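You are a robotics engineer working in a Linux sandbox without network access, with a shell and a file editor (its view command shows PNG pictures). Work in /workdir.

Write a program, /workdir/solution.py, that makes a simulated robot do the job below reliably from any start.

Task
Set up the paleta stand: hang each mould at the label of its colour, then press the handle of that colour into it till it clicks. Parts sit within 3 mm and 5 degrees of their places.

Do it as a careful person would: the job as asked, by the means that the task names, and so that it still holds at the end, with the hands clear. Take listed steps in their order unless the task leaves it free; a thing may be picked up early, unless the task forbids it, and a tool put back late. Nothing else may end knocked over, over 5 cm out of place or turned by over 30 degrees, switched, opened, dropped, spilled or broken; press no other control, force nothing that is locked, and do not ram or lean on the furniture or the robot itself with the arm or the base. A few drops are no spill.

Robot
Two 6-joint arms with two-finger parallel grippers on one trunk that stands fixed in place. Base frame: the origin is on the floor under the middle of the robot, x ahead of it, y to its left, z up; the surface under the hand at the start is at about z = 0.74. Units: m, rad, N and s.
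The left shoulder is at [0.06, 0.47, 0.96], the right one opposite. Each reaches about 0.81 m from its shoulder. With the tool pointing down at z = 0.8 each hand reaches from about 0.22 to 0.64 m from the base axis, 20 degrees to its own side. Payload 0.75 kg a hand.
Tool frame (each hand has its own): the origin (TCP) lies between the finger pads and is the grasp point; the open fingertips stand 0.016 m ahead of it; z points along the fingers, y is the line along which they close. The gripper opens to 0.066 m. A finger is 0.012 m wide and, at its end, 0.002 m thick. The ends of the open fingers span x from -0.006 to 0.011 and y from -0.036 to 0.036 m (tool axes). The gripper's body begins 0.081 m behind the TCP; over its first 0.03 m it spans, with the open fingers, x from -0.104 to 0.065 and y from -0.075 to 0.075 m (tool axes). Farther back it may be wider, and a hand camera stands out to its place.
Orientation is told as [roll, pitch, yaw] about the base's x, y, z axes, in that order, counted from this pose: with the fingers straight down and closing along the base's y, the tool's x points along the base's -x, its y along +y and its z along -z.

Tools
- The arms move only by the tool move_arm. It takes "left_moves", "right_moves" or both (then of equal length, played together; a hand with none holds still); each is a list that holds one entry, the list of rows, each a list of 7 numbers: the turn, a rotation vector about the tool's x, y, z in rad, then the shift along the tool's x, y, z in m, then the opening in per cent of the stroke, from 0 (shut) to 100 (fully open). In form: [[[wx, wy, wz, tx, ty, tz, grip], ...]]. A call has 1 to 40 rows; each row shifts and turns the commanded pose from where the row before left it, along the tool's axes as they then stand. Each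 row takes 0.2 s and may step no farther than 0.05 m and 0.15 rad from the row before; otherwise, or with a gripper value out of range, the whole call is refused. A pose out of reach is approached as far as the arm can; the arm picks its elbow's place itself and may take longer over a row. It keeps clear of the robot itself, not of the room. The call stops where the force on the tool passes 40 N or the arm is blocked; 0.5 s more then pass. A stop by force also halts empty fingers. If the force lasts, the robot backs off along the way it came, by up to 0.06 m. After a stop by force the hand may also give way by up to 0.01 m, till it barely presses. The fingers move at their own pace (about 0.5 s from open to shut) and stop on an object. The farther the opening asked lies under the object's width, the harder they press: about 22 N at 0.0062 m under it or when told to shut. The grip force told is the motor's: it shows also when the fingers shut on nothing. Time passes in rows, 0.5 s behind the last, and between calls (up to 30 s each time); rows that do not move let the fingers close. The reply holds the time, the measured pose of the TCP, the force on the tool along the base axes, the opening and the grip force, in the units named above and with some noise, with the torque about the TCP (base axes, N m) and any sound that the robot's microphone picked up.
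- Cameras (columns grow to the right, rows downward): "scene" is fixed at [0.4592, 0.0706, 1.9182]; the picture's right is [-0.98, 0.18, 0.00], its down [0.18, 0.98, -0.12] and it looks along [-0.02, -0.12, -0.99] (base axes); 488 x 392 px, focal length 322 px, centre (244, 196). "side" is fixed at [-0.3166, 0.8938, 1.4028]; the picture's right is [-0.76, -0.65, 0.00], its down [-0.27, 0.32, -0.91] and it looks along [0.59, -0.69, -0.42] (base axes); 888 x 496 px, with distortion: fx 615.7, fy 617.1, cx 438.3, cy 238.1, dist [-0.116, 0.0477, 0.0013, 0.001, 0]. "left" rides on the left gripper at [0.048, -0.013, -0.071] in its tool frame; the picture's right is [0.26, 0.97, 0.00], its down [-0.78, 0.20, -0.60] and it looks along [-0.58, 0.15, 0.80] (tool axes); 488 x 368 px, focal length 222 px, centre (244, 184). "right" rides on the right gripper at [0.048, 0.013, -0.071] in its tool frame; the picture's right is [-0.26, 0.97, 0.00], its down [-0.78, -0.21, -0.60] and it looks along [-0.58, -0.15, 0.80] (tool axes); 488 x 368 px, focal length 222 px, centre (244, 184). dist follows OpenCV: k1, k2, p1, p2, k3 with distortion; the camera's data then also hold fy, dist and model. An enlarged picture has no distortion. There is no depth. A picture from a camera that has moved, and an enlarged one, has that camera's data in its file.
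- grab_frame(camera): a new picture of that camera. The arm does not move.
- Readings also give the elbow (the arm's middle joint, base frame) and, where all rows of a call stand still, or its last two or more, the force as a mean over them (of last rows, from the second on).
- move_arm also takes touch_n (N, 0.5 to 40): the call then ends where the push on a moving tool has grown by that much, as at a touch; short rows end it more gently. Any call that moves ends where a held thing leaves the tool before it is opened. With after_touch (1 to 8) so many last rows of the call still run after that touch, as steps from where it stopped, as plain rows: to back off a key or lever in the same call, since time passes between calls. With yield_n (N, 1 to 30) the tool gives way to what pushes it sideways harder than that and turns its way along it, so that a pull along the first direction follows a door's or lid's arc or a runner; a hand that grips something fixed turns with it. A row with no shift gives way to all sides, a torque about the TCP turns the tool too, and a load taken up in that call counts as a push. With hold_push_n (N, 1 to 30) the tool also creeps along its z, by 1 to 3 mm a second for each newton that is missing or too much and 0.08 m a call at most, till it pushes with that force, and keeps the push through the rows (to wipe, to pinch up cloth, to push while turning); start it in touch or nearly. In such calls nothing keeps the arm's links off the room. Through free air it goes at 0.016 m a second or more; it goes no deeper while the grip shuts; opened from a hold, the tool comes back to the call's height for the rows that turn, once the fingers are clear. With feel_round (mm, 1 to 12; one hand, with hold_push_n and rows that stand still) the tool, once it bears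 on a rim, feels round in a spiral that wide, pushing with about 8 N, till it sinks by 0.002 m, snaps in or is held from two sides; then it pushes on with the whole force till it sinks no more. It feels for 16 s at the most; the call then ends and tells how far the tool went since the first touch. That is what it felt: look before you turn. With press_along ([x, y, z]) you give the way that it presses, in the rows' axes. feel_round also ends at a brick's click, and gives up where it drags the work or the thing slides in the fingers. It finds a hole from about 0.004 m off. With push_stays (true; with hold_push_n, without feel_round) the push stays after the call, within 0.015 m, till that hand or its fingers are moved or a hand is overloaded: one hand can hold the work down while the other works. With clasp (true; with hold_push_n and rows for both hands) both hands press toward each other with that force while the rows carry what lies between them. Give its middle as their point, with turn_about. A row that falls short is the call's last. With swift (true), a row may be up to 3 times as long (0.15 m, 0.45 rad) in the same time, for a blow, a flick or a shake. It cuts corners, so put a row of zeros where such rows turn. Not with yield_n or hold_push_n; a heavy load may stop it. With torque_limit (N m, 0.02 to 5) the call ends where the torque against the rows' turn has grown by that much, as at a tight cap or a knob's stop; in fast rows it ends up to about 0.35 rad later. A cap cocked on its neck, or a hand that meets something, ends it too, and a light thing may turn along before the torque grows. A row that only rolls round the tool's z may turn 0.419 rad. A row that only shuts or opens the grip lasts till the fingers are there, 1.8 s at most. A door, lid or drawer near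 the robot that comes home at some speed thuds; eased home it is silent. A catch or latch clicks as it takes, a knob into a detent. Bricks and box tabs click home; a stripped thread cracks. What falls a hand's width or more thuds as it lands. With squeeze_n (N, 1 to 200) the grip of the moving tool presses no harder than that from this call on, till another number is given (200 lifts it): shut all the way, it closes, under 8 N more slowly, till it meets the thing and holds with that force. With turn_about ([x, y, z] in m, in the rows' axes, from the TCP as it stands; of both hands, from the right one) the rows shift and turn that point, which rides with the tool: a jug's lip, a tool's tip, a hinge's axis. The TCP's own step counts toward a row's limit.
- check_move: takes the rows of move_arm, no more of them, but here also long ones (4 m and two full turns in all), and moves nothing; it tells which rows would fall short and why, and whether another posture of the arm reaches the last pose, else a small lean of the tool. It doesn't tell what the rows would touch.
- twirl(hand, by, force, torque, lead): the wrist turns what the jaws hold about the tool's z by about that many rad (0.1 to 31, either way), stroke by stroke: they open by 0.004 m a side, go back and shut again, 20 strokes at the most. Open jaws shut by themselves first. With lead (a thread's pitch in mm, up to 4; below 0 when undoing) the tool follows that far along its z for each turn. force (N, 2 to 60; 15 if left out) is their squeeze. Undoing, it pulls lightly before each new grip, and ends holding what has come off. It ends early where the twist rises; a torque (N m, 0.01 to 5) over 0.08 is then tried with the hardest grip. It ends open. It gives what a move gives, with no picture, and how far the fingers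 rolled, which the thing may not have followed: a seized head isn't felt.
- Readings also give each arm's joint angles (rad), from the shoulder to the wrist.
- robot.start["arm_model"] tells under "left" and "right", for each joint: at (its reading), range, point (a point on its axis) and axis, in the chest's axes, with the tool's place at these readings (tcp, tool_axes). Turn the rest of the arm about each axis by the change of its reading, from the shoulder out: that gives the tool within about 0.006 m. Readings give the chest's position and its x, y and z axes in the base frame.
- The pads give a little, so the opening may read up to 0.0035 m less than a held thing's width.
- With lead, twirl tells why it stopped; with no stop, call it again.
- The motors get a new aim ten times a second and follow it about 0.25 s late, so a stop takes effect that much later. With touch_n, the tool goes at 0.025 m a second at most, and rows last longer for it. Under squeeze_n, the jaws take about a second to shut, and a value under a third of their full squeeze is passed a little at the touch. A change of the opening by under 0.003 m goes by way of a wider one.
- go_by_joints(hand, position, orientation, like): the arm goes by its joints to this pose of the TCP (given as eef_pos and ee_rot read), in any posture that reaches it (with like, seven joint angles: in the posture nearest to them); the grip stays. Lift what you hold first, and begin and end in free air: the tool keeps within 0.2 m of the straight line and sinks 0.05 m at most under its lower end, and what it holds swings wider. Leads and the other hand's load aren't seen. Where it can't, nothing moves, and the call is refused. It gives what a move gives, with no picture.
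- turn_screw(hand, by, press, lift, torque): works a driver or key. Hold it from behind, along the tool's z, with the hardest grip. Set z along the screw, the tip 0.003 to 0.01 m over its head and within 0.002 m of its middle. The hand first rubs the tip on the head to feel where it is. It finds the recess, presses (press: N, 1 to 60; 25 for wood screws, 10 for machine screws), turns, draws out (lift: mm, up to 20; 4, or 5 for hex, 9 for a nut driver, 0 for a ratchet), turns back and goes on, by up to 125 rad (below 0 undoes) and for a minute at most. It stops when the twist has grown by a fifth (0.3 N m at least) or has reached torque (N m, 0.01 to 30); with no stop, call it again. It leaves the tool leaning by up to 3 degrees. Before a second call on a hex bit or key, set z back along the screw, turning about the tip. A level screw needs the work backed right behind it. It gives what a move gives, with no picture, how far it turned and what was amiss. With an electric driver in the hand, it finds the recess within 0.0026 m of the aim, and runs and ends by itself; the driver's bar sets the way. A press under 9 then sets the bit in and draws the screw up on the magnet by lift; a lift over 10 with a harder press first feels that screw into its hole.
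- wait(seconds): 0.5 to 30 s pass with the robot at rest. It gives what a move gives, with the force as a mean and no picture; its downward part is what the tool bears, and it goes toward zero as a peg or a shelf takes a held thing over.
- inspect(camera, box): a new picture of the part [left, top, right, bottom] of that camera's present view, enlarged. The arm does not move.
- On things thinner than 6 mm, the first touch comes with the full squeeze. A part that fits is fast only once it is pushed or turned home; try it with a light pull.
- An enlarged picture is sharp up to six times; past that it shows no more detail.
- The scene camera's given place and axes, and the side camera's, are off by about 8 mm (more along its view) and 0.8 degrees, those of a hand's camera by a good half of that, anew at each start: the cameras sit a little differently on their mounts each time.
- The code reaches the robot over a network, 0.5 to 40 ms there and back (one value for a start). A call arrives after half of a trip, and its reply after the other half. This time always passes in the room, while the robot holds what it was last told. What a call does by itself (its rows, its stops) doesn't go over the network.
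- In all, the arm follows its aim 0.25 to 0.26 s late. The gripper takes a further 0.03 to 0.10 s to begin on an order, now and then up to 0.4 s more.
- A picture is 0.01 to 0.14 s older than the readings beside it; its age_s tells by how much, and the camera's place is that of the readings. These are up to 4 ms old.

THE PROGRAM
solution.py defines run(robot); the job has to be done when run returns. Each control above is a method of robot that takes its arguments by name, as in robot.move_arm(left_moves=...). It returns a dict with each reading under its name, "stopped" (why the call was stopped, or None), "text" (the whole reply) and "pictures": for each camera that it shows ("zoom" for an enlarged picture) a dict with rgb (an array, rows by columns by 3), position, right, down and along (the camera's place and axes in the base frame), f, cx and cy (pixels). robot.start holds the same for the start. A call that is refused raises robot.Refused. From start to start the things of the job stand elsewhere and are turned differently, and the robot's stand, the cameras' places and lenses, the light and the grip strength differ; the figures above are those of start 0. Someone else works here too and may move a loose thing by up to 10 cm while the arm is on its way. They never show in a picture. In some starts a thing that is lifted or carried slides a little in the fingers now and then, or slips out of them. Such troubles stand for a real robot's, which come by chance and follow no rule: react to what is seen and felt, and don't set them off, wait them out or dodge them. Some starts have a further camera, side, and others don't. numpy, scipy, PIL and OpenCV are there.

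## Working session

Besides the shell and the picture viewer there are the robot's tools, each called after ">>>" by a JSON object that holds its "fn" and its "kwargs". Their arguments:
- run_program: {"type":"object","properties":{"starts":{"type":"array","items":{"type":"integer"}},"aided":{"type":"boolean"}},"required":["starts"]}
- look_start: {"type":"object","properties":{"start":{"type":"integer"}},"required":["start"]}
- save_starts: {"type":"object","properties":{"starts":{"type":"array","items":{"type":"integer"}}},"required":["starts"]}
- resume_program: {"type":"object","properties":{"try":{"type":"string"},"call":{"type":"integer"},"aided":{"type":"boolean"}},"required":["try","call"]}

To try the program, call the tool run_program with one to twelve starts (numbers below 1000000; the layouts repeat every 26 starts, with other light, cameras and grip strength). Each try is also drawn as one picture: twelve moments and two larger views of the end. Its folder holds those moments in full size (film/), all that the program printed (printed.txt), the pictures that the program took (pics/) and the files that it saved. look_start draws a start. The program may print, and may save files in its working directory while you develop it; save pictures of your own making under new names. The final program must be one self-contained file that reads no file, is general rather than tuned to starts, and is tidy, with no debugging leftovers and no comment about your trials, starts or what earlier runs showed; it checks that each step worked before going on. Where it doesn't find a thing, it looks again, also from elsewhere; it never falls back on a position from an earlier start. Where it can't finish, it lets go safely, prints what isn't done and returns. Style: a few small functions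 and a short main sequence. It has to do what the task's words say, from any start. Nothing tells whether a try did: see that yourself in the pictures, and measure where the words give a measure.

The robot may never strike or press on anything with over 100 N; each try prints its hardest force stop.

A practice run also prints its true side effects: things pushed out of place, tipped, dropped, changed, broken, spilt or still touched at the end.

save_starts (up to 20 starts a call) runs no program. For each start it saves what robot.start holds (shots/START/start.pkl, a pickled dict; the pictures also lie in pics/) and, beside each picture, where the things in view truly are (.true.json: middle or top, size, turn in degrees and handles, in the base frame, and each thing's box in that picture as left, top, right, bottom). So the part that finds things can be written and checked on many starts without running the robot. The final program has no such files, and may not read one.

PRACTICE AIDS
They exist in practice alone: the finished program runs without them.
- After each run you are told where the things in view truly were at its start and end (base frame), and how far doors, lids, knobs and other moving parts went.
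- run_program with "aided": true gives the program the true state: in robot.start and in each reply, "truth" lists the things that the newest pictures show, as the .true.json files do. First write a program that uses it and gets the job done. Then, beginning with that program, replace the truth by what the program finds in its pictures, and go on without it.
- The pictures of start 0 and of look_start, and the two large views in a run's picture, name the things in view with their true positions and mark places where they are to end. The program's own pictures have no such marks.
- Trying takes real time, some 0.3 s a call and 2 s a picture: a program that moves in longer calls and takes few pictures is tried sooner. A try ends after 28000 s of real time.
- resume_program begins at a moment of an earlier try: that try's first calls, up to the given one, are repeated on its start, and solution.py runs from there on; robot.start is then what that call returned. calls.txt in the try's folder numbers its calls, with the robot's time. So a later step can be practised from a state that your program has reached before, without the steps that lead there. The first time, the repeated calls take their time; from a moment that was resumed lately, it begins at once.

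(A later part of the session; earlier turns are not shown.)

```bash
cd /workdir; sed -n 621,1215p solution.py
```

```text
# ---------------------------------------------------------------- planning

def hand_points():
    """Points on the shut gripper, the way each goes as it opens, and the room each needs."""
    finger = np.vstack([skin(FINGER[0], 7 * MM), skin(FINGER[1], 18 * MM)])
    body = np.vstack([skin(solid, 32 * MM) for solid in GRIPPER_BODY])
    points = np.vstack([finger, finger * [1, -1, 1], body])
    opens = np.outer(np.repeat([0.5, -0.5, 0], [len(finger), len(finger), len(body)]), Y)
    return points, opens, 0.05 * norm(points - FINGERTIP, axis=1)


HAND_POINTS, HAND_OPENS, HAND_ROOM = hand_points()
PART_POINTS = {shape: np.vstack([skin(solid, 12 * MM) for solid in shape.solids]) for shape in (MOULD, HANDLE)}
WAYS_ROUND = (np.eye(4), turn(Z * np.pi))
BACK, OVER_SEAT, OVER_REST, ARM_RADIUS = 0.04, 0.08, 0.035, 0.047


def distance(points, obstacles, far=0.06):
    """Each point's distance from the nearest obstacle (shape, pose), up to far."""
    flat = points.reshape(-1, 3)
    least, (x, y, z) = np.full(len(flat), far), flat.T.copy()
    for shape, pose in obstacles:
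        corners = apply(pose, shape.corners)
        low, high = corners.min(0) - far, corners.max(0) + far
        near = np.flatnonzero((z < high[2]) & (x > low[0]) & (x < high[0]) & (y > low[1]) & (y < high[1]))
        if len(near):
            least[near] = np.minimum(least[near], shape.distance(apply(inv(pose), flat[near])))
    return least.reshape(points.shape[:-1])


def room(arm, joints, opening, obstacles, far, load=np.zeros((0, 3))):
    """How far the hand, the forearm and a load (points in the tool's frame) stay clear, for each row of joints."""
    frames = arm.frames(joints)
    elbow, wrist, tool = frames[2][:, None, :3, 3], frames[3][:, None, :3, 3], frames[-1]
    spine = np.concatenate([wrist + (elbow - wrist) * np.arange(0, 1, 0.12)[:, None],
                            wrist + tool[:, None, :3, 2] * [[0.03], [0.06]]], axis=1)
    hand = apply(tool, HAND_POINTS + HAND_OPENS * np.reshape(opening, (-1, 1, 1)))
    return np.min([(distance(points, obstacles, far + np.max(size)) - size).min(1, initial=far)
                   for points, size in ((hand, HAND_ROOM), (spine, ARM_RADIUS), (apply(tool, load), 0))], 0)


Grasps = collections.namedtuple("Grasps", "poses widths marks")


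def grasps(shape, pinches):
    """Tool poses in a part's frame that pinch it, with the width between the fingers and a mark for each."""
    rows = []
    for point, across, width, mark, bites in pinches:
        ahead = Z if across is not Z else X
        for angle, flip, bite in itertools.product(rad(np.arange(-180, 180, 7.5)), (1, -1), bites):
            along = -ahead * np.cos(angle) + np.cross(across, ahead) * np.sin(angle)
            pose = frame(np.cross(flip * across, along), flip * across, along, np.array(point) * MM)
            rows.append((pose @ shift(*(Z * bite * MM - FINGERTIP)), width * MM, mark + 0.25 * min(bite, 9)))
    poses, widths, marks = map(np.array, zip(*rows))
    hand = HAND_POINTS + HAND_OPENS * np.minimum(widths + 10 * MM, OPEN)[:, None, None]
    backed = np.array([apply(poses @ shift(0, 0, -back), hand) for back in (0, 0.012, 0.025)])
    free = (distance(backed, [(shape, np.eye(4))], 0.01) - HAND_ROOM / 2).min((0, 2)) > 1.5 * MM
    return Grasps(poses[free], widths[free], marks[free])


GRASPS = {
    MOULD: grasps(MOULD, [((0, 0, -11), X, 56, 0, (0, 3, 6, 9)), ((0, 0, -11), Y, 31, 0, (6,)),
                          ((15, 0, -11), Y, 31, 0, (6,)), ((-15, 0, -11), Y, 31, 0, (6,)),
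                          ((0, 0, -50), X, 46, -1, (3,)), ((0, 0, -50), Y, 21, -1, (3,))]),
    HANDLE: grasps(HANDLE, [((0, 0, 36), X, 24, 0, (3, 5, 7, 10)), ((0, 0, 35), Y, 9.4, 0, (5, 10)),
                            ((0, 0, -26), X, 14, -1.5, (3, 6)), ((0, 0, -26), Y, 4.3, -2, (6,)),
                            ((0, 0, -48), X, 14, -3, (3,)), ((0, 0, -48), Y, 4.3, -3.5, (6,)),
                            ((0, 0, 0), X, 56, -2.5, (3,)), ((0, 0, 0), Y, 31, -3, (3,)),
                            ((19, 0, -1.5), Z, 9, -3, (4,)), ((-19, 0, -1.5), Z, 9, -3, (4,)),
                            *(((0, 0, z), apply(turn(Z * rad(skew)), X), width, -5, (5,))
                              for z, width in ((36, 24), (-26, 14), (-44, 14)) for skew in (-22, 22))]),
}


def lying(shape, axis, degrees):
    """The shape's pose when it lies on the table under the origin, tipped about its x or y axis."""
    pose = turn(axis * rad(degrees))
    return shift(*-apply(pose, shape.centre)[:2], TABLE - apply(pose, shape.corners)[:, 2].min()) @ pose


RESTS = {MOULD: [lying(MOULD, X, 83.8), lying(MOULD, Y, 84)],
         HANDLE: [lying(HANDLE, X, 105), lying(HANDLE, Y, 111), lying(HANDLE, Y, 68)]}


def way_out(part, obstacles):
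    """The shift, as steep as may be, that takes a part clear of all else without rubbing on it."""
    points = apply(part.pose, PART_POINTS[part.shape])
    best, lengths = (-np.inf, Z * 0.1), np.arange(0, 0.121, 0.005)
    in_a_hole = part.pose[2, 2] > 0.9 and distance(points, obstacles).min() < -7 * MM
    for rise, bearing in [(90, 0), *itertools.product(() if in_a_hole else (70, 45, 20), range(0, 360, 30))]:
        way = apply(turn(Z * rad(bearing)) @ turn(-Y * rad(rise)), X)
        moved = points + way * lengths[:, None, None]
        clear = distance(moved, obstacles).min(1)
        free = distance(moved + Z * 0.06, obstacles).min(1) > 0.012
        for end in np.flatnonzero((clear > 0.012) & free & (lengths >= OVER_REST))[:1]:
            rubbing = np.minimum(clear[:end] - np.minimum(clear[0], 0) - 0.1 * lengths[:end], 0).min()
            best = max(best, (rubbing + rise * 0.07 * MM, way * lengths[end]), key=lambda item: item[0])
    return best[1]


def reach(arm, tools, lift):
    """A mark for how easily the arm comes along its fingers to each tool pose and shifts it by lift; and the joints."""
    joints = arm.solve(np.stack([tools @ shift(0, 0, -BACK), tools @ shift(0, 0, -BACK / 2), tools,
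                                 shift(*lift / 2) @ tools, shift(*lift) @ tools], axis=1))
    with np.errstate(invalid="ignore"):
        wrist = abs(joints[..., 4]).min(2)
        spare = np.minimum(joints - LIMITS[0] - [0, 0, 0.2, 0, 0, 0], LIMITS[1] - joints).min((2, 3))
        marks = 8 * np.minimum(wrist - 0.5, 0) + 12 * np.minimum(spare - 0.25, 0) + 100 * np.minimum(spare - 0.045, 0)
        marks += 20 * np.minimum(outreach(joints).min(2) - 0.2, 0)
        smooth = (wrist > 0.25) & (abs(np.diff(joints, axis=2)).max((2, 3)) < 0.7)
        marks[~(smooth & (spare > 0) & (outreach(joints).min(2) > LEAST_OUTREACH))] = -np.inf
    bend, each = marks.argmax(0), np.arange(len(tools))
    return marks[bend, each], joints[bend, each]


def rate(arm, tools, openings, lift, obstacles, marks=0):
    """Adds to the marks how safely the arm works at each of these tool poses (-inf: not at all)."""
    marks, clear = marks + np.zeros(len(tools)), np.full(len(tools), 5.0)
    able = np.flatnonzero(np.isfinite(marks))
    ease, joints = reach(arm, tools[able], lift)
    marks[able] += ease
    for stroke in (2, 0, 1, 3, 4):
        left = np.isfinite(ease) & (clear[able] > -1.5)
        if left.any():
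            k = able[left]
            clear[k] = np.minimum(clear[k], room(arm, joints[left, stroke], openings[k].clip(0, OPEN), obstacles, 5 * MM) / MM)
    return np.where(clear > -1.5, marks + 0.7 * (clear - 5) + 4 * np.minimum(clear - 1.5, 0), -np.inf)


def sight_mark(arm, tools, upward=0):
    """The camera sees best when it looks down; looking upward may cost more."""
    angle = np.arccos(-(tools @ arm.mount)[:, 2, 2].clip(-1, 1))
    return -3 * np.maximum(angle - 0.9, 0) - upward * np.maximum(angle - 1.6, 0)


def rate_pick(arm, part, held, obstacles):
    tools = part.pose @ held.poses
    return rate(arm, tools, held.widths + 9 * MM, way_out(part, obstacles), obstacles, sight_mark(arm, tools) / 2)


def rate_seat(arm, world, part, held):
    """The marks of these grasps for putting the part on its seat, one way round and the other."""
    by_top = apply(held.poses, FINGERTIP)[:, 2] > (-0.025 if part.shape is MOULD else 0.015)
    marks = []
    for way in WAYS_ROUND:
        tools = world.seat(part) @ way @ held.poses
        own = np.where(by_top, held.marks - np.arccos(-tools[:, 2, 2].clip(-1, 1)) + sight_mark(arm, tools, 15), -np.inf)
        marks.append(rate(arm, tools, held.widths + 6 * MM, Z * OVER_SEAT, world.obstacles(part), own))
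    return np.array(marks)


def rest_places(world, part, stances, around, count=12000):
    """Free places to lay a part down, anywhere or near a given one, and the number of the stance in each."""
    spots = world.chance.uniform([world.front, -0.6, -np.pi], [0.7, 0.45, np.pi], (count, 3))
    if around is not None:
        spots[::3, :2] = world.chance.normal(around[:2, 3], 0.04, spots[::3, :2].shape)
    numbers = world.chance.integers(len(stances), size=count)
    places = spin(2, spots[:, 2]) @ stances[numbers]
    places[:, :2, 3] += spots[:, :2]
    points = apply(places, PART_POINTS[part.shape][::4])
    points[..., 2] = TABLE + 0.015
    free = (distance(points, world.obstacles(part)[1:], 0.02).min(1) > 0.018) & world.on_table(points, 0.025).all(1)
    return places[free], numbers[free]


def off_table(held, stances):
    """For each stance and grasp, whether the hand stays off the table."""
    hands = apply(stances[:, None] @ held.poses, HAND_POINTS + HAND_OPENS * held.widths[:, None, None])
    return (hands[..., 2] - HAND_ROOM).min(2) > TABLE - 2 * MM


def both_ways(stances):
    return np.array([stance @ way for stance in stances for way in WAYS_ROUND])


def tilted_rests(shape, held):
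    """The lowest stances in which a part in an awkward grasp can be put on the table, to tip over by itself."""
    stances = both_ways([lying(shape, axis, degrees) for axis in (X, Y) for degrees in range(0, 181, 10)])
    free = off_table(held, shift(0, 0, -4 * MM) @ stances)[:, 0]
    return stances[np.argsort(apply(stances, shape.centre)[:, 2] - free)[:3]]


def draw_grasps(world, held, marks, stances, numbers):
    """For each of these stances (by number) a grasp that keeps the hand off the table, drawn by its mark."""
    odds = np.exp(marks / 3) * off_table(held, stances) + 1e-30
    drawn = np.zeros(len(numbers), int)
    for number, row in enumerate(odds):
        drawn[numbers == number] = world.chance.choice(len(row), (numbers == number).sum(), p=row / row.sum())
    return drawn, np.where(odds[numbers, drawn] > 2e-30, marks[drawn], -np.inf)


def best_rest(arm, world, part, held, marks, stances):
    """Where the arm best lays the part down, to be taken from there to its seat: mark, grasp's number, place."""
    usual, obstacles, best = GRASPS[part.shape], world.obstacles(part), (-np.inf, 0, None)
    direct = [(other, rate_seat(other, world, part, usual).max(0)) for other in world.arms]
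    by_another_rest = [(other, onward.max() + usual.marks - 15) for other, onward in direct]
    for effort in range(12):
        places, numbers = rest_places(world, part, stances, best[2] if best[0] > -30 else None)
        k, total = draw_grasps(world, held, marks, stances, numbers)
        total = rate(arm, places @ held.poses[k], held.widths[k] + 6 * MM, Z * OVER_REST, obstacles, total)
        after = -40 - 20 * norm(places[:, :2, 3] - [0.4, 0], axis=1)
        for other, onward in 2 * direct + by_another_rest:
            j, then = draw_grasps(world, usual, onward, stances, numbers)
            then[total + then < best[0]] = -np.inf
            tools = places @ usual.poses[j]
            then = np.where(np.isfinite(total), then + sight_mark(other, tools) / 2, -np.inf)
            after = np.maximum(after, rate(other, tools, usual.widths[j] + 9 * MM, Z * OVER_REST, obstacles, then))
        n = (total + after).argmax()
        best = max(best, (total[n] + after[n], k[n], places[n]), key=lambda item: item[0])
        if best[0] > marks.max() - 2 * effort:
            break
    return best


Plan = collections.namedtuple("Plan", "mark arm grasp width rest pick_mark")


def plan(world, part, direct=True):
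    """The best way to take the part toward its seat: straight there, or by a place where it is laid down."""
    usual, plans = GRASPS[part.shape], []
    tools = part.pose @ usual.poses
    tried = sum((tools[:, :3, 2] @ tool[:3, 2] > 0.96) & (norm((tools - tool)[:, :3, 3], axis=1) < 0.02) for tool in part.vain_grasps)
    picks = {arm: rate_pick(arm, part, usual, world.obstacles(part)) - 3 * tried for arm in world.arms}
    for arm, marks in picks.items():
        total = marks + rate_seat(arm, world, part, usual).max(0) - (0 if direct else np.inf)
        k = total.argmax()
        plans.append(Plan(total[k], arm, usual.poses[k], usual.widths[k], None, marks[k]))
    for arm, marks in sorted(picks.items(), key=lambda item: -item[1].max()):
        if marks.max() - 5 > max(way.mark for way in plans):
            mark, k, rest = best_rest(arm, world, part, usual, marks + usual.marks, both_ways(RESTS[part.shape]))
            plans.append(Plan(mark - 6, arm, usual.poses[k], usual.widths[k], rest, marks[k]))
    return max(plans, key=lambda way: way.mark)


# ---------------------------------------------------------------- the table and what is on it

class Thing:
    """A shape with its colour and, once it has been seen, its pose."""

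    def __init__(self, shape, colour=None, name=""):
        self.shape, self.colour, self.name = shape, colour, name
        self.pose = self.carrier = None
        self.seen_close, self.troubles, self.picks, self.vain_grasps = False, 0, 0, []

    def middle(self):
        return self.pose @ shift(*self.shape.centre)

    def camera(self):
        return self.pose

    def motion(self, point):
        return lever(self.middle()[:3, 3], point)

    def correct(self, step):
        if self.pose is not None:
            self.pose = nudged(self.middle(), step) @ shift(*-self.shape.centre)


class World:
    """The arms, the scene camera and the things, with one covariance for all that is unsure about them."""

    def __init__(self, robot):
        self.robot, self.arms, self.chance = robot, [Arm(robot, side) for side in SHOULDER], np.random.default_rng(0)
        self.stand, self.holder = Thing(STAND, None, "stand"), Thing(HOLDER, None, "holder")
        self.board, self.leaflet = Thing(BOARD, None, "board"), Thing(LEAFLET, "white", "leaflet")
        self.moulds = {colour: Thing(MOULD, colour, f"{colour} mould") for colour in COLOURS}
        self.handles = {colour: Thing(HANDLE, colour, f"{colour} handle") for colour in COLOURS}
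        self.parts = [*self.moulds.values(), *self.handles.values()]
        self.things = [self.leaflet, self.stand, self.holder, self.board, *self.parts]
        self.task, self.overview, self.edges_seen = self.stand, None, []
        self.eye = Thing(Shape([block(-1, 1, -1, 1, -1, 1)]))
        owners = [*self.arms, self.eye, *self.things]
        ends = np.cumsum([0] + [9 if owner in self.arms else 6 for owner in owners])
< truncated lines 276-335 >
...ing]] = 0
        if by is not None:
            mixing[self.span[thing], self.span[by]] = by.motion(thing.middle()[:3, 3])
        self.doubt = mixing @ self.doubt @ mixing.T
        self.doubt[self.span[thing], self.span[thing]] += doubt
        for rider in self.riders(thing):
            self.fasten(rider)

    def forget(self, thing):
        for lost in (thing, *self.riders(thing)):
            lost.pose, lost.seen_close = None, False
        thing.carrier = None

    def relation(self, eye, thing):
        """How all that is unsure shifts a thing as one camera sees it."""
        rows = np.zeros((6, len(self.doubt)))
        rows[:, self.span[thing]], rows[:, self.span[eye]] = np.eye(6), -eye.motion(thing.middle()[:3, 3])
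        return rows

    def aim_view(self, view, eye, but=None):
        """Puts the view at its camera's place, with all that may hide a thing from it."""
        view.pose, view.hiders, view.alike = eye.camera(), self.placed(but), []
        for arm in self.arms if eye is self.eye else [eye]:
            view.hiders += arm.fingers(arm.tool()) + (arm.body() if eye is self.eye else [])
            if arm.load not in (None, but):
                view.hiders.append((arm.load.shape, arm.tool() @ arm.grip))

    def compare(self, eye, view, thing, starts=60):
        """Fits a thing in a view, as far from its pose as the doubts allow."""
        self.aim_view(view, eye, thing)
        rows = self.relation(eye, thing)
        return fit(view, thing.shape, thing.colour, thing.pose, rows @ self.doubt @ rows.T, starts)

    def accept(self, eye, thing, found):
        """Takes a fit as true: the cameras and the things share out the error as their doubts say."""
        rows, seen = self.relation(eye, thing), inv(eye.camera()) @ found.pose
        doubt = rows @ self.doubt @ rows.T
        gain = self.doubt @ rows.T @ inv(doubt)
        step = gain @ gap(thing.middle(), found.pose @ shift(*thing.shape.centre))
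        self.doubt -= gain @ (doubt - found.doubt) @ gain.T
        for owner, span in self.span.items():
            owner.correct(step[span])
        thing.pose = eye.camera() @ seen


def overview(robot, picture):
    """The scene camera's picture, with the table in it put together from enlarged pictures."""
    view = View(picture)
    times = int(np.clip(round(norm(view.pose[:3, 3] - [0.45, 0, TABLE]) / view.f / MM), 2, 4))
    grid = np.array([[x, y, TABLE] for x in np.arange(0.24, 0.75, 0.02) for y in np.arange(-0.62, 0.5, 0.02)])
    pixels, tile = view.project(grid), view.size / times
    rgb = cv2.resize(picture["rgb"], None, fx=times, fy=times, interpolation=cv2.INTER_CUBIC)
    for corner in np.unique(pixels[view.inside(pixels)] // tile, axis=0) * tile:
        box = np.r_[corner, np.minimum(corner + tile, view.size)].tolist()
        zoom = robot.inspect(camera="scene", box=box)["pictures"]["zoom"]
        scale = times * view.f / zoom["f"]
        to_whole = np.c_[np.eye(2) * scale, (view.centre + 0.5) * times - 0.5 - View(zoom).centre * scale]
        back = cv2.warpAffine(rgb, to_whole, zoom["rgb"].shape[1::-1], None, cv2.WARP_INVERSE_MAP, cv2.BORDER_REPLICATE)
        wanted, had = (cv2.GaussianBlur(image + np.float32(1), (0, 0), 4 * times) for image in (back, zoom["rgb"]))
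        evened = (zoom["rgb"] * wanted / had).clip(0, 255).astype(np.uint8)
        cv2.warpAffine(evened, to_whole, rgb.shape[1::-1], rgb, cv2.INTER_LINEAR, cv2.BORDER_TRANSPARENT)
    return {**picture, "rgb": rgb, **{key: picture[key] * times for key in ("f", "cx", "cy")}}


def table_edges(view):
    """Where the table's front edge and its right end lie."""
    xs, ys = np.arange(0.19, 0.8, 0.005), np.arange(-0.9, 0.75, 0.005)
    pixels = view.project(np.stack(np.broadcast_arrays(xs[:, None], ys, TABLE), -1))
    rgb, seen = sample(view.rgb, pixels) + 0.03, view.inside(pixels)
    woody = np.median(((rgb[..., 0] - rgb[..., 2]) * rgb[..., 1])[:, abs(ys + 0.1) < 0.45], axis=1)
    front = xs[(woody > 0.6 * np.percentile(woody, 75)).argmax()]
    change = np.minimum(norm(np.log(rgb[:, 4:] / rgb[:, :-4]), axis=2), 0.25) * seen[:, 4:] * seen[:, :-4]
    steps, span = change[xs > front].sum(0) / (seen[xs > front, 2:-2].sum(0) + 10), round(TABLE_LENGTH / 0.005)
    return front, ys[2 + (steps[:-span] + steps[span:]).argmax()]


# ---------------------------------------------------------------- finding things

def upright(height, axis=X, degrees=0):
    return shift(0, 0, TABLE + height * MM) @ turn(axis * rad(degrees))


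FLAT, FIRM, LEANING = spread((0.05, 0.05, 5), (10, 10, 0.2)), spread((1.5, 1.5, 6), (6, 6, 1.5)), spread(8, (6, 6, 5))
STANCES = {
    **{shape: [(upright(0), FLAT)] for shape in (STAND, HOLDER, BOARD)},
    LEAFLET: [(upright(10, X, 59), spread((1, 1, 4), (15, 15, 3)))],
    MOULD: [*((pose, FIRM) for pose in (*RESTS[MOULD], upright(88), upright(0, X, 180), upright(25.5, X, 90))),
            (upright(19, X, 90), LEANING)],
    HANDLE: [*((pose, FIRM) for pose in (*RESTS[HANDLE], lying(HANDLE, X, 78), upright(85.5))),
             *((pose, LEANING) for pose in (lying(HANDLE, X, 90), lying(HANDLE, X, 105), lying(HANDLE, Y, 90), upright(66),
                                            upright(66, X, 15), upright(66, Y, 15)))],
}


def paint(canvas, view, points, value, warp=lambda pixels: pixels):
    if (apply(inv(view.pose), points)[:, 2] > 0).any():
        pixels = warp(view.project(points)).clip(-4000, 4000)
        cv2.fillConvexPoly(canvas, cv2.convexHull((pixels * 16).astype(np.int32)), value, shift=4)


def evidence(world, view, thing, colour):
    """For each pixel: up to 1 where a colour shows that nothing else explains, -1 where it is plainly absent."""
    unsure = 0.85 * np.max([view.mask(other) for other in COLOURS], 0) * (colour == "teal") - 1
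    for shape, pose in view.hiders:
        for solid in shape.solids:
            if apply(pose, solid)[:, 2].max() > TABLE + 0.015:
                paint(unsure, view, apply(pose, solid), -0.15)
    explained = np.zeros(unsure.shape, np.uint8)
    others = [(t, t.pose) for t in world.things if thing not in (t, t.carrier) and t.pose is not None]
    for other, pose in others + [(arm.load, arm.tool() @ arm.grip) for arm in world.arms if arm.load]:
        alike = other.colour == colour or other is world.leaflet or (other is world.stand and colour == "white")
        for points in other.shape.solids if alike else [p for p, tint in other.shape.outlines if tint == colour]:
            paint(explained, view, apply(pose, points), 1)
    return np.where(cv2.dilate(explained, np.ones((5, 5))), np.float32(-0.15), np.maximum(2 * view.mask(colour) - 1, unsure))


def patches(world, view, image, radius, count=6):
    """The places over the table with the most evidence for a thing of that radius, leaving out much larger areas."""
    xs, ys = np.arange(world.front, 0.95, 0.002), np.arange(world.right, world.left - 0.04, 0.002)
    points = np.stack(np.broadcast_arrays(xs[:, None], ys, TABLE + 0.03), -1)
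    pixels = view.project(points)
    flat = sample(image, pixels).clip(0) * view.inside(pixels)
    _, labels, sizes, _ = cv2.connectedComponentsWithStats(cv2.erode(np.uint8(flat > 0), np.ones((2, 2))))
    too_large = (labels > 0) & (sizes[labels, cv2.CC_STAT_AREA] * 0.002 ** 2 > 5 * radius ** 2)
    density = cv2.GaussianBlur(flat * ~too_large, (0, 0), 0.3 * radius / 0.002) * world.on_table(points, -radius)
    spots, least = [], max(0.01, 0.05 * density.max())
    while density.max() > least and len(spots) < count:
        spots.append(points.reshape(-1, 3)[density.argmax()])
        density[norm(points - spots[-1], axis=2) < 0.9 * radius] = 0
    return spots


def layers(world, thing, colour):
    """The faces and solids of a thing that show a colour (1), and those that may hide it (0), in painting order."""
    faces = [(points, 1) for points, tint in thing.shape.outlines if tint == colour]
    if not faces:
        return [(solid, 1) for solid in thing.shape.solids]
    above = [(solid, 0) for solid in thing.shape.solids if solid[:, 2].max() > faces[0][0][0, 2] + MM]
    riders = [(apply(SEATS[part.colour], solid), 1) for part in world.riders(thing) if part.colour == colour
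              for solid in part.shape.solids if solid[:, 2].min() > -0.03]
    return faces + above + riders


def stencil(view, painted, pose, warp):
    """Where a thing in this pose shows a colour (1), with a fringe in which it should not (below 0)."""
    canvas = np.zeros((69, 69), np.float32)
    for points, value in painted:
        paint(canvas, view, apply(pose, points), value, warp)
    return 1.4 * canvas - 0.4 * cv2.dilate(canvas, np.ones((5, 5)))


def candidates(world, view, thing, count=16):
    """The stances (pose and doubt), among all there are, in which a thing's colours best match the picture."""
    shape, ranked = thing.shape, []
    colours = [thing.colour] if thing.colour else [tint for _, tint in shape.outlines if tint not in (None, "white")]
    images = {colour: evidence(world, view, thing, colour) for colour in colours}
    for spot in patches(world, view, np.max(list(images.values()), 0), shape.radius):
        middle = view.project(spot)
        scale = 28 * norm(spot - view.pose[:3, 3]) / view.f / shape.radius
        warp = np.c_[np.eye(2) * scale, 54 - middle * scale]
        crops = {colour: cv2.warpAffine(cv2.blur(image, (int(1 / scale) + 1,) * 2), warp, (109, 109), borderValue=-0.15)
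                 for colour, image in images.items()}
        for stance, doubt in STANCES[shape]:
            found = []
            for angle in rad(np.arange(0, 360, 7.5)):
                pose = turn(Z * angle) @ stance
                centre = apply(pose, shape.centre)
                pose = shift(*view.on_level(middle, centre[2]) - centre) @ pose
                scores = sum(cv2.matchTemplate(crop, stencil(
                    view, layers(world, thing, colour), pose, lambda pixels: (pixels - middle) * scale + 34), cv2.TM_CCORR)
                    for colour, crop in crops.items())
                _, score, _, corner = cv2.minMaxLoc(scores)
                there = view.on_level(middle + (np.array(corner) - 20) / scale, centre[2])
                found.append((score, shift(*there - apply(pose, shape.centre)) @ pose, doubt))
            ranked += [f for k, f in enumerate(found) if f[0] > max(found[k - 1][0], found[(k + 1) % len(found)][0], 0)]
    return [item[1:] for item in sorted(ranked, key=lambda item: -item[0]) if world.on_table(item[1][:3, 3], -0.04)][:count]


def merit(world, thing, found):
    """Counts outline that was found, less what is missing and how far a part would float or be sunk."""
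    astray = 0
    if thing.shape in PART_POINTS:
        points = apply(found.pose, PART_POINTS[thing.shape])
        clear = distance(points, [item for item in world.obstacles() if item[0] not in PART_POINTS])
        stick = (PART_POINTS[thing.shape][:, 2] < -6 * MM) & (thing.shape is HANDLE)
        afloat = clear[stick].min() if stick.any() and found.pose[2, 2] > 0.8 else clear.min()
        astray = max(afloat, -2 * clear[~stick].min(), TABLE - points[:, 2].min(), 3 * MM)
    return found.score() - astray / MM


def may_be_seated(world, eye, view, thing):
    """Whether a part could be in its seat; for a handle, whether a hand sees that something covers its mould's mouth."""
    if thing not in world.parts or world.stand.pose is None:
        return False
    mould = world.moulds[thing.colour]
    if thing is mould or thing.carrier:
        return True
    pose, thing.pose = thing.pose, None
    covered = eye in world.arms and thing.picks and mould.carrier and world.compare(eye, view, mould).share() < 0.85
    thing.pose = pose
    return covered


def detect(world, eye, view, thing):
    """Looks for a thing all over a view. Gives the best fit's merit, the fit and the stance that it started from."""
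    def attempt(pose, doubt, starts):
        world.place(thing, pose, doubt)
        found = world.compare(eye, view, thing, starts)
        thing.correct(gap(thing.middle(), found.pose @ shift(*thing.shape.centre)) * [0, 0, 1, 1, 1, 0])
        return merit(world, thing, found) + 0.06 * found.found * (doubt is FIRM), found, (thing.pose, doubt)

    doubt, poses = world.doubt.copy(), [t.pose for t in world.things]
    seat_open = may_be_seated(world, eye, view, thing)
    world.aim_view(view, eye, thing)
    stances = candidates(world, view, thing)
    if seat_open:
        stances.append((world.seat(thing), spread(4, 3)))
    tries = sorted((attempt(*stance, 24) for stance in stances), key=lambda t: -t[0])
    tries += [attempt(*stance, 60) for _, _, stance in tries[:3]]
    world.doubt = doubt
    for other, pose in zip(world.things, poses):
        other.pose = pose
    return max(tries, key=lambda t: t[0], default=(-np.inf, None, None))


def track(world, eye, view, thing):
    """Fits a thing where it is thought to be or, if that is plainly better, as if it had been nudged from there."""
    here, doubt = world.compare(eye, view, thing), world.doubt.copy()
    if here.share() < 0.85 and here.due > 20 and not thing.carrier:
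        world.loosen(thing, spread(8, (6, 6, 2)) if thing in world.parts else FLAT)
        if eye in world.arms:
            world.loosen(eye, np.diag(np.repeat([0, 3 * MM], [6, 3]) ** 2))
        nudged_fit = world.compare(eye, view, thing)
        if nudged_fit.share() > here.share() + 0.08 and nudged_fit.score() > here.score() + 6:
            return nudged_fit
        world.doubt = doubt
    return here


def locate(world, eye, view, thing):
    """Confirms a thing's pose in a view, or finds the thing anew, or forgets a pose that is plainly wrong.

    A part in its seat is given up only if it is plainly seen elsewhere. Tells whether the thing was seen.
    """
    here = None if thing.pose is None else track(world, eye, view, thing)
    enough = 0.45 if thing.carrier else 0.6 if thing.seen_close and eye is world.eye else 0.8
    if here is None or (here.due > 20 and here.share() < enough):
        mark, found, stance = detect(world, eye, view, thing)
        needed = 10 if here is None else max(merit(world, thing, here), 25 * bool(thing.carrier)) + 15
        plain = mark > needed and found.share() > (0.72 if thing.colour == "white" else 0.62)
        if plain and not (thing.carrier and norm(gap(thing.pose, found.pose)[3:]) < 0.02):
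            thing.carrier, thing.seen_close, here = None, False, found
            world.place(thing, *stance)
    if here is not None and here.share() > 0.5 and here.found > 12:
        world.accept(eye, thing, here)
        if thing.shape is MOULD and not thing.carrier and world.in_seat(thing):
            world.fasten(thing)
        return True
    if here is not None and here.share() < 0.4 and here.due > 30 and not thing.carrier and thing is not world.leaflet:
        world.forget(thing)
    return False
```

```bash
cd /workdir; sed -n 1216,1744p solution.py
```

```text
# ---------------------------------------------------------------- looking with a hand

def find_mount(arm, picture):
    """Finds where the camera truly sits on the hand, from the fingers in its picture."""
    fingers = Shape([FINGER[0] * [1, side, 1] + Y * side * arm.told("opening") / 2 for side in (1, -1)], spacing=2 * MM)
    fingers.weight *= fingers.points[:, 2] > -26 * MM
    doubt = spread(0.3, (3.5, 3.5, 8), arm.told_mount, fingers.centre)
    found = fit(View(picture, arm.told_mount), fingers, "black", np.eye(4), doubt, 200)
    if found.share() > 0.7:
        arm.mount = inv(found.pose) @ arm.told_mount


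def likely_poses(arm, world, view, count=4000):
    """Poses in which the load may have come to sit between the fingers: a few that match its colour best."""
    part, usual, tip = arm.load, GRASPS[arm.load.shape], shift(*FINGERTIP)
    odds = np.exp(-abs(usual.widths - arm.told("opening")) / (3 * MM))
    slides = spin(1, world.chance.normal(0, 0.3, count))
    slides[:, :3, 3] = world.chance.normal(0, [8 * MM, 0, 8 * MM], (count, 3))
    poses = arm.tool() @ tip @ slides @ inv(usual.poses[world.chance.choice(len(odds), count, p=odds / odds.sum())] @ tip)
    absent = np.full(view.rgb.shape[:2], -0.7, np.float32)
    for finger, pose in arm.fingers(arm.tool()):
        paint(absent, view, apply(pose, finger.corners), -0.1)
    image = np.maximum(2 * view.mask(part.colour) - 1, absent)[::4, ::4]

    def match(pose):
        canvas = np.zeros(image.shape, np.float32)
        for solid in part.shape.solids:
            paint(canvas, view, apply(pose, solid), 1, lambda pixels: pixels / 4)
        return (canvas * image).sum()

    kept = []
    for pose in sorted(poses, key=match, reverse=True)[:200]:
        if len(kept) < 12 and all(miss(pose, other @ way, 1) > 9 * MM for other in kept for way in WAYS_ROUND):
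            kept.append(pose)
    return kept


def check_load(arm, world, view):
    """Finds how the load sits between the fingers, where it may have slid or swung."""
    part, tool = arm.load, arm.tool()
    pinch, held = tool @ shift(*FINGERTIP - 5 * MM * Z), tool @ arm.grip
    world.aim_view(view, arm, part)
    view.alike = [(t.shape, t.pose) for t in world.riders(world.stand) if t.colour == part.colour and t.pose is not None]

    def attempt(guess, size):
        doubt = spread(np.multiply((1, 2, 1), size), (1.3 * size, 0.6, 1.3 * size), pinch, apply(guess, part.shape.centre))
        return fit(view, CLOSE_UP[part.shape], part.colour, guess, doubt)

    found = attempt(held, 1)
    if found.share() < 0.9:
        found = max(found, attempt(held, 4), key=lambda f: f.score() + 4 * (f is found))
    if found.share() < 0.78:
        swung = [pinch @ turn(Y * rad(swing)) @ inv(pinch) @ held for swing in (-18, 18, -36, 36, -55, 55, -75, 75)]
        others = [attempt(attempt(pose, 4).pose, 1.5) for pose in swung + likely_poses(arm, world, view)]
        better = [f for f in others if f.share() > np.clip(0.8, found.share() + 0.1, found.share() + 0.3)]
        found = max([found, *better], key=lambda f: f.score() + 10 * (f is found) - 150 * miss(held, f.pose, 1))
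    if found.share() < (0.68 if part.shape is MOULD else 0.45):
        raise Trouble(f"the {part.name} is not seen in the hand")
    arm.grip = inv(tool) @ found.pose
    if miss(held, found.pose, 1) > 0.017:
        raise Trouble(f"the {part.name} has slid in the fingers")
    return found


def allow_for_motion(arm, world):
    """Adds the doubt that comes with the arm's motion since its last look, and with what it may have touched."""
    moved = min(norm(arm.joints - arm.looked_from), 1.5)
    world.loosen(arm, np.diag(np.r_[rad([0.1, 0.1, 0.1, 0.3, 0.3, 0.3]), [1 * MM] * 3] ** 2) * (0.1 + moved))
    arm.looked_from = arm.joints
    points = apply(arm.tool(), np.vstack([HAND_POINTS + HAND_OPENS * arm.told("opening"), load_points(arm)]))
    touched = {t.carrier or t for t in world.things if t.pose is not None and distance(points, [(t.shape, t.pose)]).min() < 6 * MM}
    for thing in touched:
        world.loosen(thing, spread(1, 0.7) if thing in world.parts else spread((0.1, 0.1, 0.5), (1.5, 1.5, 0.1)))


def load_points(arm):
    return apply(arm.grip, PART_POINTS[arm.load.shape]) if arm.load else np.zeros((0, 3))


def look(arm, world, target=None, picture=None):
    """Brings the arm's offsets, the things in view and its load's place in the hand into line with a new picture."""
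    view = View(picture or arm.picture(), gains=arm.gains)
    allow_for_motion(arm, world)
    for thing in world.things[1:]:
        if thing is not target and thing.pose is not None and norm(thing.middle()[:3, 3] - arm.camera()[:3, 3]) < 0.45:
            found = world.compare(arm, view, thing)
            if found.due > 40 and found.share() > 0.78:
                world.accept(arm, thing, found)
                thing.seen_close |= found.share() > 0.88
            elif found.due > 40 and found.share() < 0.35 and not thing.carrier:
                thing.seen_close = False
    if target:
        expected = target.middle()
        locate(world, arm, view, target)
        if target.pose is None or miss(expected, target.middle()) > 0.015:
            raise Trouble(f"the {target.name} is not where it was")
        target.seen_close = True
    if arm.load:
        check_load(arm, world, view)
    return view


# ---------------------------------------------------------------- moving

CLEARANCE = 0.02
PARKED = {"left": np.array([0.6, -0.62, 1.85, 0, 2.0, 0]), "right": np.array([-0.3, -0.62, 1.85, 0, 2.0, 0])}


def route(arm, world, goal):
    """Joint readings that lead to the goal clear of everything, with a load always over the table.

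    Near its two ends the way may be as tight as they are.
    """
    obstacles = world.obstacles() + [world.by_the_wall]
    opening, load = max(arm.opening, arm.told("opening")), load_points(arm)
    ends = np.array([arm.joints, goal])
    tips, had = arm.frames(ends)[-1][:, :3, 3], room(arm, ends, opening, obstacles, 2 * CLEARANCE, load)

    @functools.lru_cache(None)
    def free(a, b, widening):
        joints = np.linspace(a, b, 2 + int(abs(np.subtract(b, a)) @ [35, 35, 30, 12, 14, 8]))
        points = arm.frames(joints)[-1][:, :3, 3]
        away = norm(points[:, None] - tips, axis=2)
        needed = np.minimum((had - MM + widening * away).min(1), CLEARANCE)
        over = world.on_table(points, 0.02) | (away.min(1) < 0.06) | (not arm.load)
        out = outreach(joints).min() > min(LEAST_OUTREACH, outreach(ends).min() - MM)
        return out and over.all() and (room(arm, joints, opening, obstacles, 2 * CLEARANCE, load) > needed).all()

    def vias(end, size):
        tool = arm.frames(end)[-1]
        lifts = [0.15 * Z * size, *world.chance.uniform([-0.12, -0.12, 0.03], [0.12, 0.12, 0.25], (6, 3)) * size]
        raised = arm.solve(np.array([shift(*lift) @ tool for lift in lifts]))[int(end[4] < 0)]
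        bends = world.chance.uniform([-0.3, -1.1, -0.6, 0, -1.3, 0], [0.8, -0.1, 0.7, 0, 0.5, 0], (6, 6)) * size
        bent = end + bends * [SENSE[arm.side][0], 1, 1, 1, np.sign(end[4]), 1]
        points = [end, *raised[abs(raised - end).max(1) < 1.5], *np.clip(bent, *(LIMITS + [[0.05], [-0.05]]))]
        return list(map(tuple, points))

    for widening, size in itertools.product((0.2, 0.1, 0.05), (0.4, 0.7, 1)):
        ways = [list(dict.fromkeys([tuple(ends[0]), a, b, tuple(goal)]))
                for a, b in itertools.product(vias(ends[0], size), vias(goal, size))]
        for way in sorted(ways, key=lambda way: abs(np.diff(way, axis=0) * [3, 3, 2, 1, 1, 1]).max(1, initial=0).sum()):
            legs = list(zip(way, way[1:]))
            if all(free(*leg, widening) for leg in legs[:1] + legs[:0:-1]):
                return np.array(way[1:])
    raise Trouble(f"the {arm.side} arm finds no free way")


def park(arm, world):
    if abs(arm.joints - PARKED[arm.side]).max() > 0.15:
        arm.swing(route(arm, world, PARKED[arm.side]))


def travel(arm, world, goal):
    for other in world.arms:
        if other is not arm:
            park(other, world)
    arm.swing(route(arm, world, goal))


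def viewpoint(arm, world, point):
    """The best found of the places from which the hand's camera sees a point: a mark, and the joint readings."""
    tips, rolls = world.chance.normal(0, 0.3, (2, 600)), world.chance.uniform(-np.pi, np.pi, 600)
    away = world.chance.uniform(0.19, 0.33, 600)
    cameras = spin(0, tips[0]) @ spin(1, tips[1]) @ spin(2, rolls) @ turn(X * np.pi)
    cameras[:, :3, 3] = point - cameras[:, :3, 2] * away[:, None]
    marks, joints = reach(arm, cameras @ turn(-0.25 * X) @ inv(arm.mount), 0 * Z)
    joints = joints[:, 2]
    marks -= 15 * away + 2 * norm(tips, axis=0) + 0.3 * abs(joints - arm.joints).sum(1)
    sight = point + (cameras[:, None, :3, 3] - point) * np.linspace(0.15, 0.8, 20)[:, None]
    marks -= 3 * (distance(sight, world.placed(), 0.01).min(1) < 3 * MM)
    able = np.flatnonzero(np.isfinite(marks))
    able = able[room(arm, joints[able], OPEN, world.obstacles(), 0.04, load_points(arm)) > 0.035]
    return max(zip(marks[able], joints[able]), key=lambda item: item[0], default=(-np.inf, None))


def peek(world, point):
    """Takes the hand that can do it best to where it sees a point, and looks. Gives the arm and its view."""
    mark, joints, arm = max(((*viewpoint(arm, world, point), arm) for arm in world.arms), key=lambda item: item[0])
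    if joints is None:
        raise Trouble("no hand can look there")
    arm.opening = OPEN
    travel(arm, world, joints)
    return arm, look(arm, world)


def approach(arm, world, tool, lift, stroke, target):
    """Travels to a stroke of the work at a tool pose (a function), stopping short of it to look."""
    def strokes():
        mark, joints = reach(arm, tool()[None], lift)
        if not np.isfinite(mark[0]):
            raise Trouble(f"the {arm.side} arm cannot get there")
        return joints[0]

    near = strokes()[stroke]
    gaps = (0, 0.015, 0.03, 0.06) if arm.load else (0.06, 0.03, 0)
    poses = [shift(0, 0, up) @ arm.frames(near)[-1] @ shift(0, 0, -back) for back in gaps for up in gaps]
    joints = arm.solve(np.array(poses))[int(near[4] < 0)]
    joints = joints[abs(joints - near).max(1) < 0.9]
    travel(arm, world, joints[room(arm, joints, arm.opening, world.obstacles(), 0.035, load_points(arm)).round(4).argmax()])
    look(arm, world, target)
    travel(arm, world, strokes()[stroke])


def settle(arm, world, goal, within, target):
    """Moves and looks in turn till the tool is that close to its goal: a function, as it shifts with what is seen."""
    upward = 0.3 if arm.load else 0.7
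    for attempt in range(4):
        arm.glide(goal(), within, upward)
        look(arm, world, target)
        if arm.grounded or miss(arm.tool(), goal(), upward) < (1.3 + 0.3 * attempt) * within:
            return
    if miss(arm.tool(), goal(), upward) > 3 * within:
        raise Trouble(f"the {arm.side} hand does not get into place")


# ---------------------------------------------------------------- handling

def patiently(world):
    return contextlib.suppress(Trouble, world.robot.Refused, np.linalg.LinAlgError)


def best_opening(arm, world, part, way):
    """The opening that leaves most play round the part without coming close to anything else."""
    joints = reach(arm, (part.pose @ way.grasp)[None], 0 * Z)[1][0, :3]

    def mark(opening):
        return (room(arm, joints, opening, [(part.shape, part.pose)], 0.01).min() + 0.1 * opening
                + 3 * room(arm, joints, opening, world.obstacles(part), 6 * MM).min())

    return max(np.minimum(way.width + np.arange(9, 26, 4) * MM, OPEN), key=mark)


def draw_back(arm):
    """Opens the fingers a little and draws them back along themselves."""
    arm.set_opening(max(arm.width, arm.told("opening")) + 7 * MM)
    arm.shift_by(-BACK * arm.tool()[:3, 2])


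def pick(world, part, way):
    """Takes hold of a part as planned and lifts it clear."""
    arm, lift = way.arm, way_out(part, world.obstacles(part))
    arm.opening = best_opening(arm, world, part, way)
    part.vain_grasps.append(part.pose @ way.grasp)
    approach(arm, world, lambda: part.pose @ way.grasp, lift, 0, part)
    look(arm, world, part)
    if not rate_pick(arm, part, Grasps(way.grasp[None], np.array([way.width]), 0), world.obstacles(part))[0] > way.pick_mark - 8:
        raise Trouble(f"there is less room at the {part.name} than it seemed")
    for back, within in ((0.016, 2 * MM), (0, 1.5 * MM)):
        settle(arm, world, lambda: part.pose @ way.grasp @ shift(0, 0, -back), within, part)
    lift, arm.width = way_out(part, world.obstacles(part)), way.width
    arm.set_opening(0)
    if abs(arm.told("opening") + MM - way.width) > 4.5 * MM or arm.told("opening") < MM:
        draw_back(arm)
        world.forget(part)
        raise Trouble(f"the fingers missed the {part.name}")
    off = gap(np.eye(4), inv(arm.tool()) @ part.pose @ way.grasp)
    arm.load, arm.grip = part, nudged(np.eye(4), off * [0, 1, 0, 1, 0, 1]) @ inv(way.grasp)
    arm.deliveries, part.picks, part.vain_grasps = 0, part.picks + 1, []
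    world.forget(part)
    arm.shift_by(lift)
    look(arm, world)


def lower(arm, world, place, stages, target):
    """Brings the load over a place (a function that gives its pose) and down by stages (height, how exactly)."""
    def tool(height=0):
        return shift(0, 0, height) @ place() @ inv(arm.grip)

    approach(arm, world, tool, Z * stages[0][0], 4, target)
    look(arm, world, target)
    for height, within in stages:
        if miss(arm.tool(), tool(height), 0.3) > within:
            settle(arm, world, lambda: tool(height), within, target)
    return tool


def let_go(arm, world):
    part, arm.load = arm.load, None
    world.place(part, arm.tool() @ arm.grip, spread(4, 3), arm)
    draw_back(arm)


def lay_down(arm, world, rest):
    part = arm.load
    tool = lower(arm, world, lambda: rest, [(OVER_REST, 8 * MM), (0.012, 3 * MM)], None)
    arm.follow(arm.line(tool(1.5 * MM)))
    let_go(arm, world)
    world.place(part, rest, spread(6, (5, 5, 2)), arm)
    look(arm, world, part)


def set_down(arm, world):
    """Puts a load, however it sits in the hand, gently on a free spot of the table."""
    spots = world.chance.uniform([world.front, -0.6, TABLE + 0.04], [0.7, 0.45, TABLE + 0.04], (600, 3))
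    tools = spin(1, world.chance.normal(0, 0.3, 600)) @ spin(2, world.chance.uniform(-np.pi, np.pi, 600)) @ turn(X * np.pi)
    tools[:, :3, 3] = spots
    marks, joints = reach(arm, tools, 0.1 * Z)
    marks += 100 * distance(spots, world.placed(), 0.1) - 20 * ~world.on_table(spots, 0.1)
    with patiently(world):
        travel(arm, world, joints[marks.argmax(), 4])
    with patiently(world):
        arm.creep(shift(0, 0, TABLE + 0.04 - arm.tool()[2, 3]) @ arm.tool())
    part = arm.load
    let_go(arm, world)
    world.forget(part)
    raise Trouble(f"the {part.name} had to be set down")


def hang(arm, world, way):
    """Lowers the mould in the hand into its slot and checks that it hangs there."""
    mould = arm.load
    tool = lower(arm, world, lambda: world.seat(mould) @ way, [(OVER_SEAT - 6 * MM, 2.2 * MM), (0.03, 1.3 * MM)], world.stand)
    arm.creep(tool(3 * MM))
    let_go(arm, world)
    world.place(mould, world.seat(mould), spread(2, 2), world.stand)
    look(arm, world, mould)
    if not mould.carrier:
        raise Trouble(f"the {mould.name} is not seen to hang straight")


def press(arm, world, way):
    """Lowers the handle in the hand into its mould and presses till it clicks."""
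    handle, arm.clicked = arm.load, False
    tool = lower(arm, world, lambda: world.seat(handle) @ way, [(OVER_SEAT - 4 * MM, 4 * MM), (0.025, 1.3 * MM)], world.stand)
    arm.glide(tool(0.011), MM, 0.3)
    path = arm.line(tool(-0.016), 2 * MM)
    for piece in [path[:5], *path[5:, None]]:
        arm.follow(piece)
        if arm.clicked or (arm.tool() - arm.frames(piece[-1])[-1])[2, 3] > 8 * MM:
            break
    if not arm.clicked:
        arm.feel_down(16)
    arm.send([arm.at_ease()])
    if not arm.clicked:
        raise Trouble(f"the {handle.name} did not click")
    let_go(arm, world)
    world.fasten(handle)
    look(arm, world, handle)


def deliver(arm, world, rest=None):
    """Takes the part in the hand to its seat if it can go there now; else lays it down, by choice at this rest."""
    part = arm.load
    arm.deliveries += 1
    if arm.deliveries > 5 or world.stand.pose is None:
        return set_down(arm, world)
    held = Grasps(inv(arm.grip)[None], np.array([arm.width]), np.zeros(1))
    marks = rate_seat(arm, world, part, held)[:, 0]
    if rest is None and marks.max() > -16 and part in due_parts(world) and arm.deliveries < 4:
        return (hang if part.shape is MOULD else press)(arm, world, WAYS_ROUND[marks.argmax()])
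    if rest is None or rate(arm, rest @ held.poses, held.widths + 6 * MM, Z * OVER_REST, world.obstacles())[0] < -12:
        rest = best_rest(arm, world, part, held, held.marks, both_ways(RESTS[part.shape]))[2]
    if rest is None:
        rest = best_rest(arm, world, part, held, held.marks, tilted_rests(part.shape, held))[2]
    return set_down(arm, world) if rest is None else lay_down(arm, world, rest)


# ---------------------------------------------------------------- the job

def loose(world):
    """The things, other than the leaflet, that are in no hand."""
    return [thing for thing in world.things[1:] if all(thing is not arm.load for arm in world.arms)]


def due_parts(world):
    """The parts whose turn it is: the moulds, and when these hang, their handles."""
    todo = [part for part in world.parts if not part.carrier and part.troubles + part.picks < 16]
    return [p for p in todo if p.shape is MOULD] or [p for p in todo if world.moulds[p.colour].carrier]


def survey(world):
    """Checks all things in a new overview, and looks for those that are missing."""
    for arm in world.arms:
        if not arm.load:
            park(arm, world)
    picture = world.robot.grab_frame(camera="scene")["pictures"]["scene"]
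    gains = colour_gains(picture)
    view = View(overview(world.robot, picture), world.eye.pose, gains)
    if not any(arm.load for arm in world.arms):
        world.edges_seen.append(table_edges(view))
        world.set_table(*np.median(world.edges_seen, axis=0))
    locate(world, world.eye, View(picture, gains=gains), world.leaflet)
    for thing in loose(world):
        covered = thing.shape is MOULD and world.handles[thing.colour].carrier
        if not (covered or thing.carrier and thing.pose is None):
            locate(world, world.eye, view, thing)
    for thing in loose(world):
        if thing.pose is None and not thing.carrier:
            locate(world, world.eye, view, thing)
    world.overview = view


def search(world, thing):
    """Looks with the hands for a thing: a handle first on its mould, then most of all where the scene camera cannot see."""
    if thing.shape is HANDLE and world.moulds[thing.colour].carrier:
        if locate(world, *peek(world, world.seat(thing)[:3, 3]), thing):
            return
    spots = world.chance.uniform([world.front, -0.62, TABLE + 0.02], [0.7, 0.45, TABLE + 0.02], (400, 3))
    world.aim_view(world.overview, world.eye)
    unseen = world.overview.hidden(spots) | ~world.overview.inside(world.overview.project(spots))
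    odds = (unseen + 0.05) * (distance(spots, world.placed()) > 0.005) + 1e-6
    for _ in range(8):
        spot = spots[world.chance.choice(len(spots), p=odds / odds.sum())]
        arm, view = peek(world, spot)
        if locate(world, arm, view, thing):
            return
        odds[view.inside(view.project(spots), 40) & ~view.hidden(spots)] *= 0.02
    raise Trouble(f"the {thing.name} is not to be seen")


def examine(world, thing):
    """Makes sure of a thing's pose by a close look."""
    for _ in range(2):
        if thing.pose is not None and not thing.seen_close:
            thing.seen_close = locate(world, *peek(world, thing.middle()[:3, 3]), thing)
    if not thing.seen_close:
        world.forget(thing)
        search(world, thing)
        thing.seen_close = True


def get_ready(world):
    """Moves the arms out of the scene camera's way, finds the things, and sets the hands' cameras right."""
    for arm in world.arms:
        find_mount(arm, world.robot.start["pictures"][arm.side])
        with patiently(world):
            arm.sync(arm.joints + [0, -0.1, 0, 0, 0.1, 0])
            arm.follow([PARKED[arm.side]])
    survey(world)
    for arm in world.arms:
        latest = arm.reply
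        arm.read(world.robot.start)
        view = look(arm, world, picture=world.robot.start["pictures"][arm.side])
        if world.leaflet.pose is None:
            locate(world, arm, view, world.leaflet)
        arm.read(latest)


def boxed_in(world):
    """The handles that can be reached now but could hardly be once all moulds hang."""
    hung = [(MOULD, world.seat(mould)) for mould in world.moulds.values() if not mould.carrier]

    def ease(handle, more):
        return max(rate_pick(arm, handle, GRASPS[HANDLE], world.obstacles(handle) + more).max() for arm in world.arms)

    return [handle for handle in world.handles.values() if hung and handle.pose is not None and not handle.troubles + handle.picks
            and distance(handle.middle()[:3, 3], hung, 0.15) < 0.15 and ease(handle, hung) < min(-6, ease(handle, []) - 3)]


def next_step(world):
    """Takes one part one step nearer to its seat."""
    for arm in world.arms:
        if arm.load:
            world.task = arm.load
            with patiently(world):
                locate(world, arm, look(arm, world), world.stand)
            return deliver(arm, world)
    for world.task in (world.stand, *world.parts):
        if not world.task.carrier and world.task.troubles < 2:
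            examine(world, world.task)
    early, plans = boxed_in(world), []
    for world.task in early or sorted(due_parts(world), key=lambda part: part.troubles + (0, -1, 0, 2)[min(part.picks, 3)]):
        best = max((way.mark for way, _ in plans), default=-np.inf)
        if best < -9 and (world.task.seen_close or best < -20):
            examine(world, world.task)
            plans.append((plan(world, world.task, not early), world.task))
    way, world.task = max(plans, key=lambda item: item[0].mark - 5 * item[1].troubles)
    if not np.isfinite(way.mark):
        raise Trouble(f"the {world.task.name} cannot be grasped")
    pick(world, world.task, way)
    deliver(way.arm, world, way.rest)


def back_off(arm, world):
    """Takes a hand out from between the things, and notes whether it still holds its load."""
    if arm.told("opening") < MM:
        arm.load = None
    if arm.load:
        part, arm.width = arm.load, arm.told("opening") + MM
        part.pose = arm.tool() @ arm.grip
        over_seat = world.stand.pose is not None and norm((world.seat(part) - part.pose)[:2, 3]) < 0.03
        lift = Z * max(world.seat(part)[2, 3] + OVER_SEAT - part.pose[2, 3], 0.01) if over_seat else way_out(part, world.obstacles(part))
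        part.pose = None
    else:
        lift = -BACK * arm.tool()[:3, 2]
        if not arm.opening:
            arm.set_opening(max(arm.width, arm.told("opening")) + 7 * MM)
    if room(arm, arm.joints[None], arm.opening, world.obstacles(), CLEARANCE, load_points(arm))[0] < CLEARANCE:
        arm.shift_by(lift)


def recover(world):
    for arm in world.arms:
        with patiently(world):
            back_off(arm, world)
    with patiently(world):
        survey(world)


def finish(world):
    """Lays down what the hands still hold, takes them clear, and tells what is not done."""
    for arm in world.arms:
        with patiently(world):
            if arm.load:
                set_down(arm, world)
        with patiently(world):
            park(arm, world)
    for part in world.parts:
        if not part.carrier:
            print(f"not done: the {part.name} is not in its place")


def run(robot):
    world = World(robot)
    get_ready(world)
    for _ in range(60):
        try:
            if not due_parts(world):
                survey(world)
                if not due_parts(world):
                    break
            next_step(world)
        except (Trouble, robot.Refused, np.linalg.LinAlgError) as trouble:
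            print(trouble)
            world.task.troubles += 1
            recover(world)
    finish(world)
```

```bash
cd /workdir; grep -n -i -E "truth|open\(|pickle|imwrite|import os|log" solution.py; cp solution.py dev/final_candidate_1.py
```

```text
1026:    change = np.minimum(norm(np.log(rgb[:, 4:] / rgb[:, :-4]), axis=2), 0.25) * seen[:, 4:] * seen[:, :-4]
```

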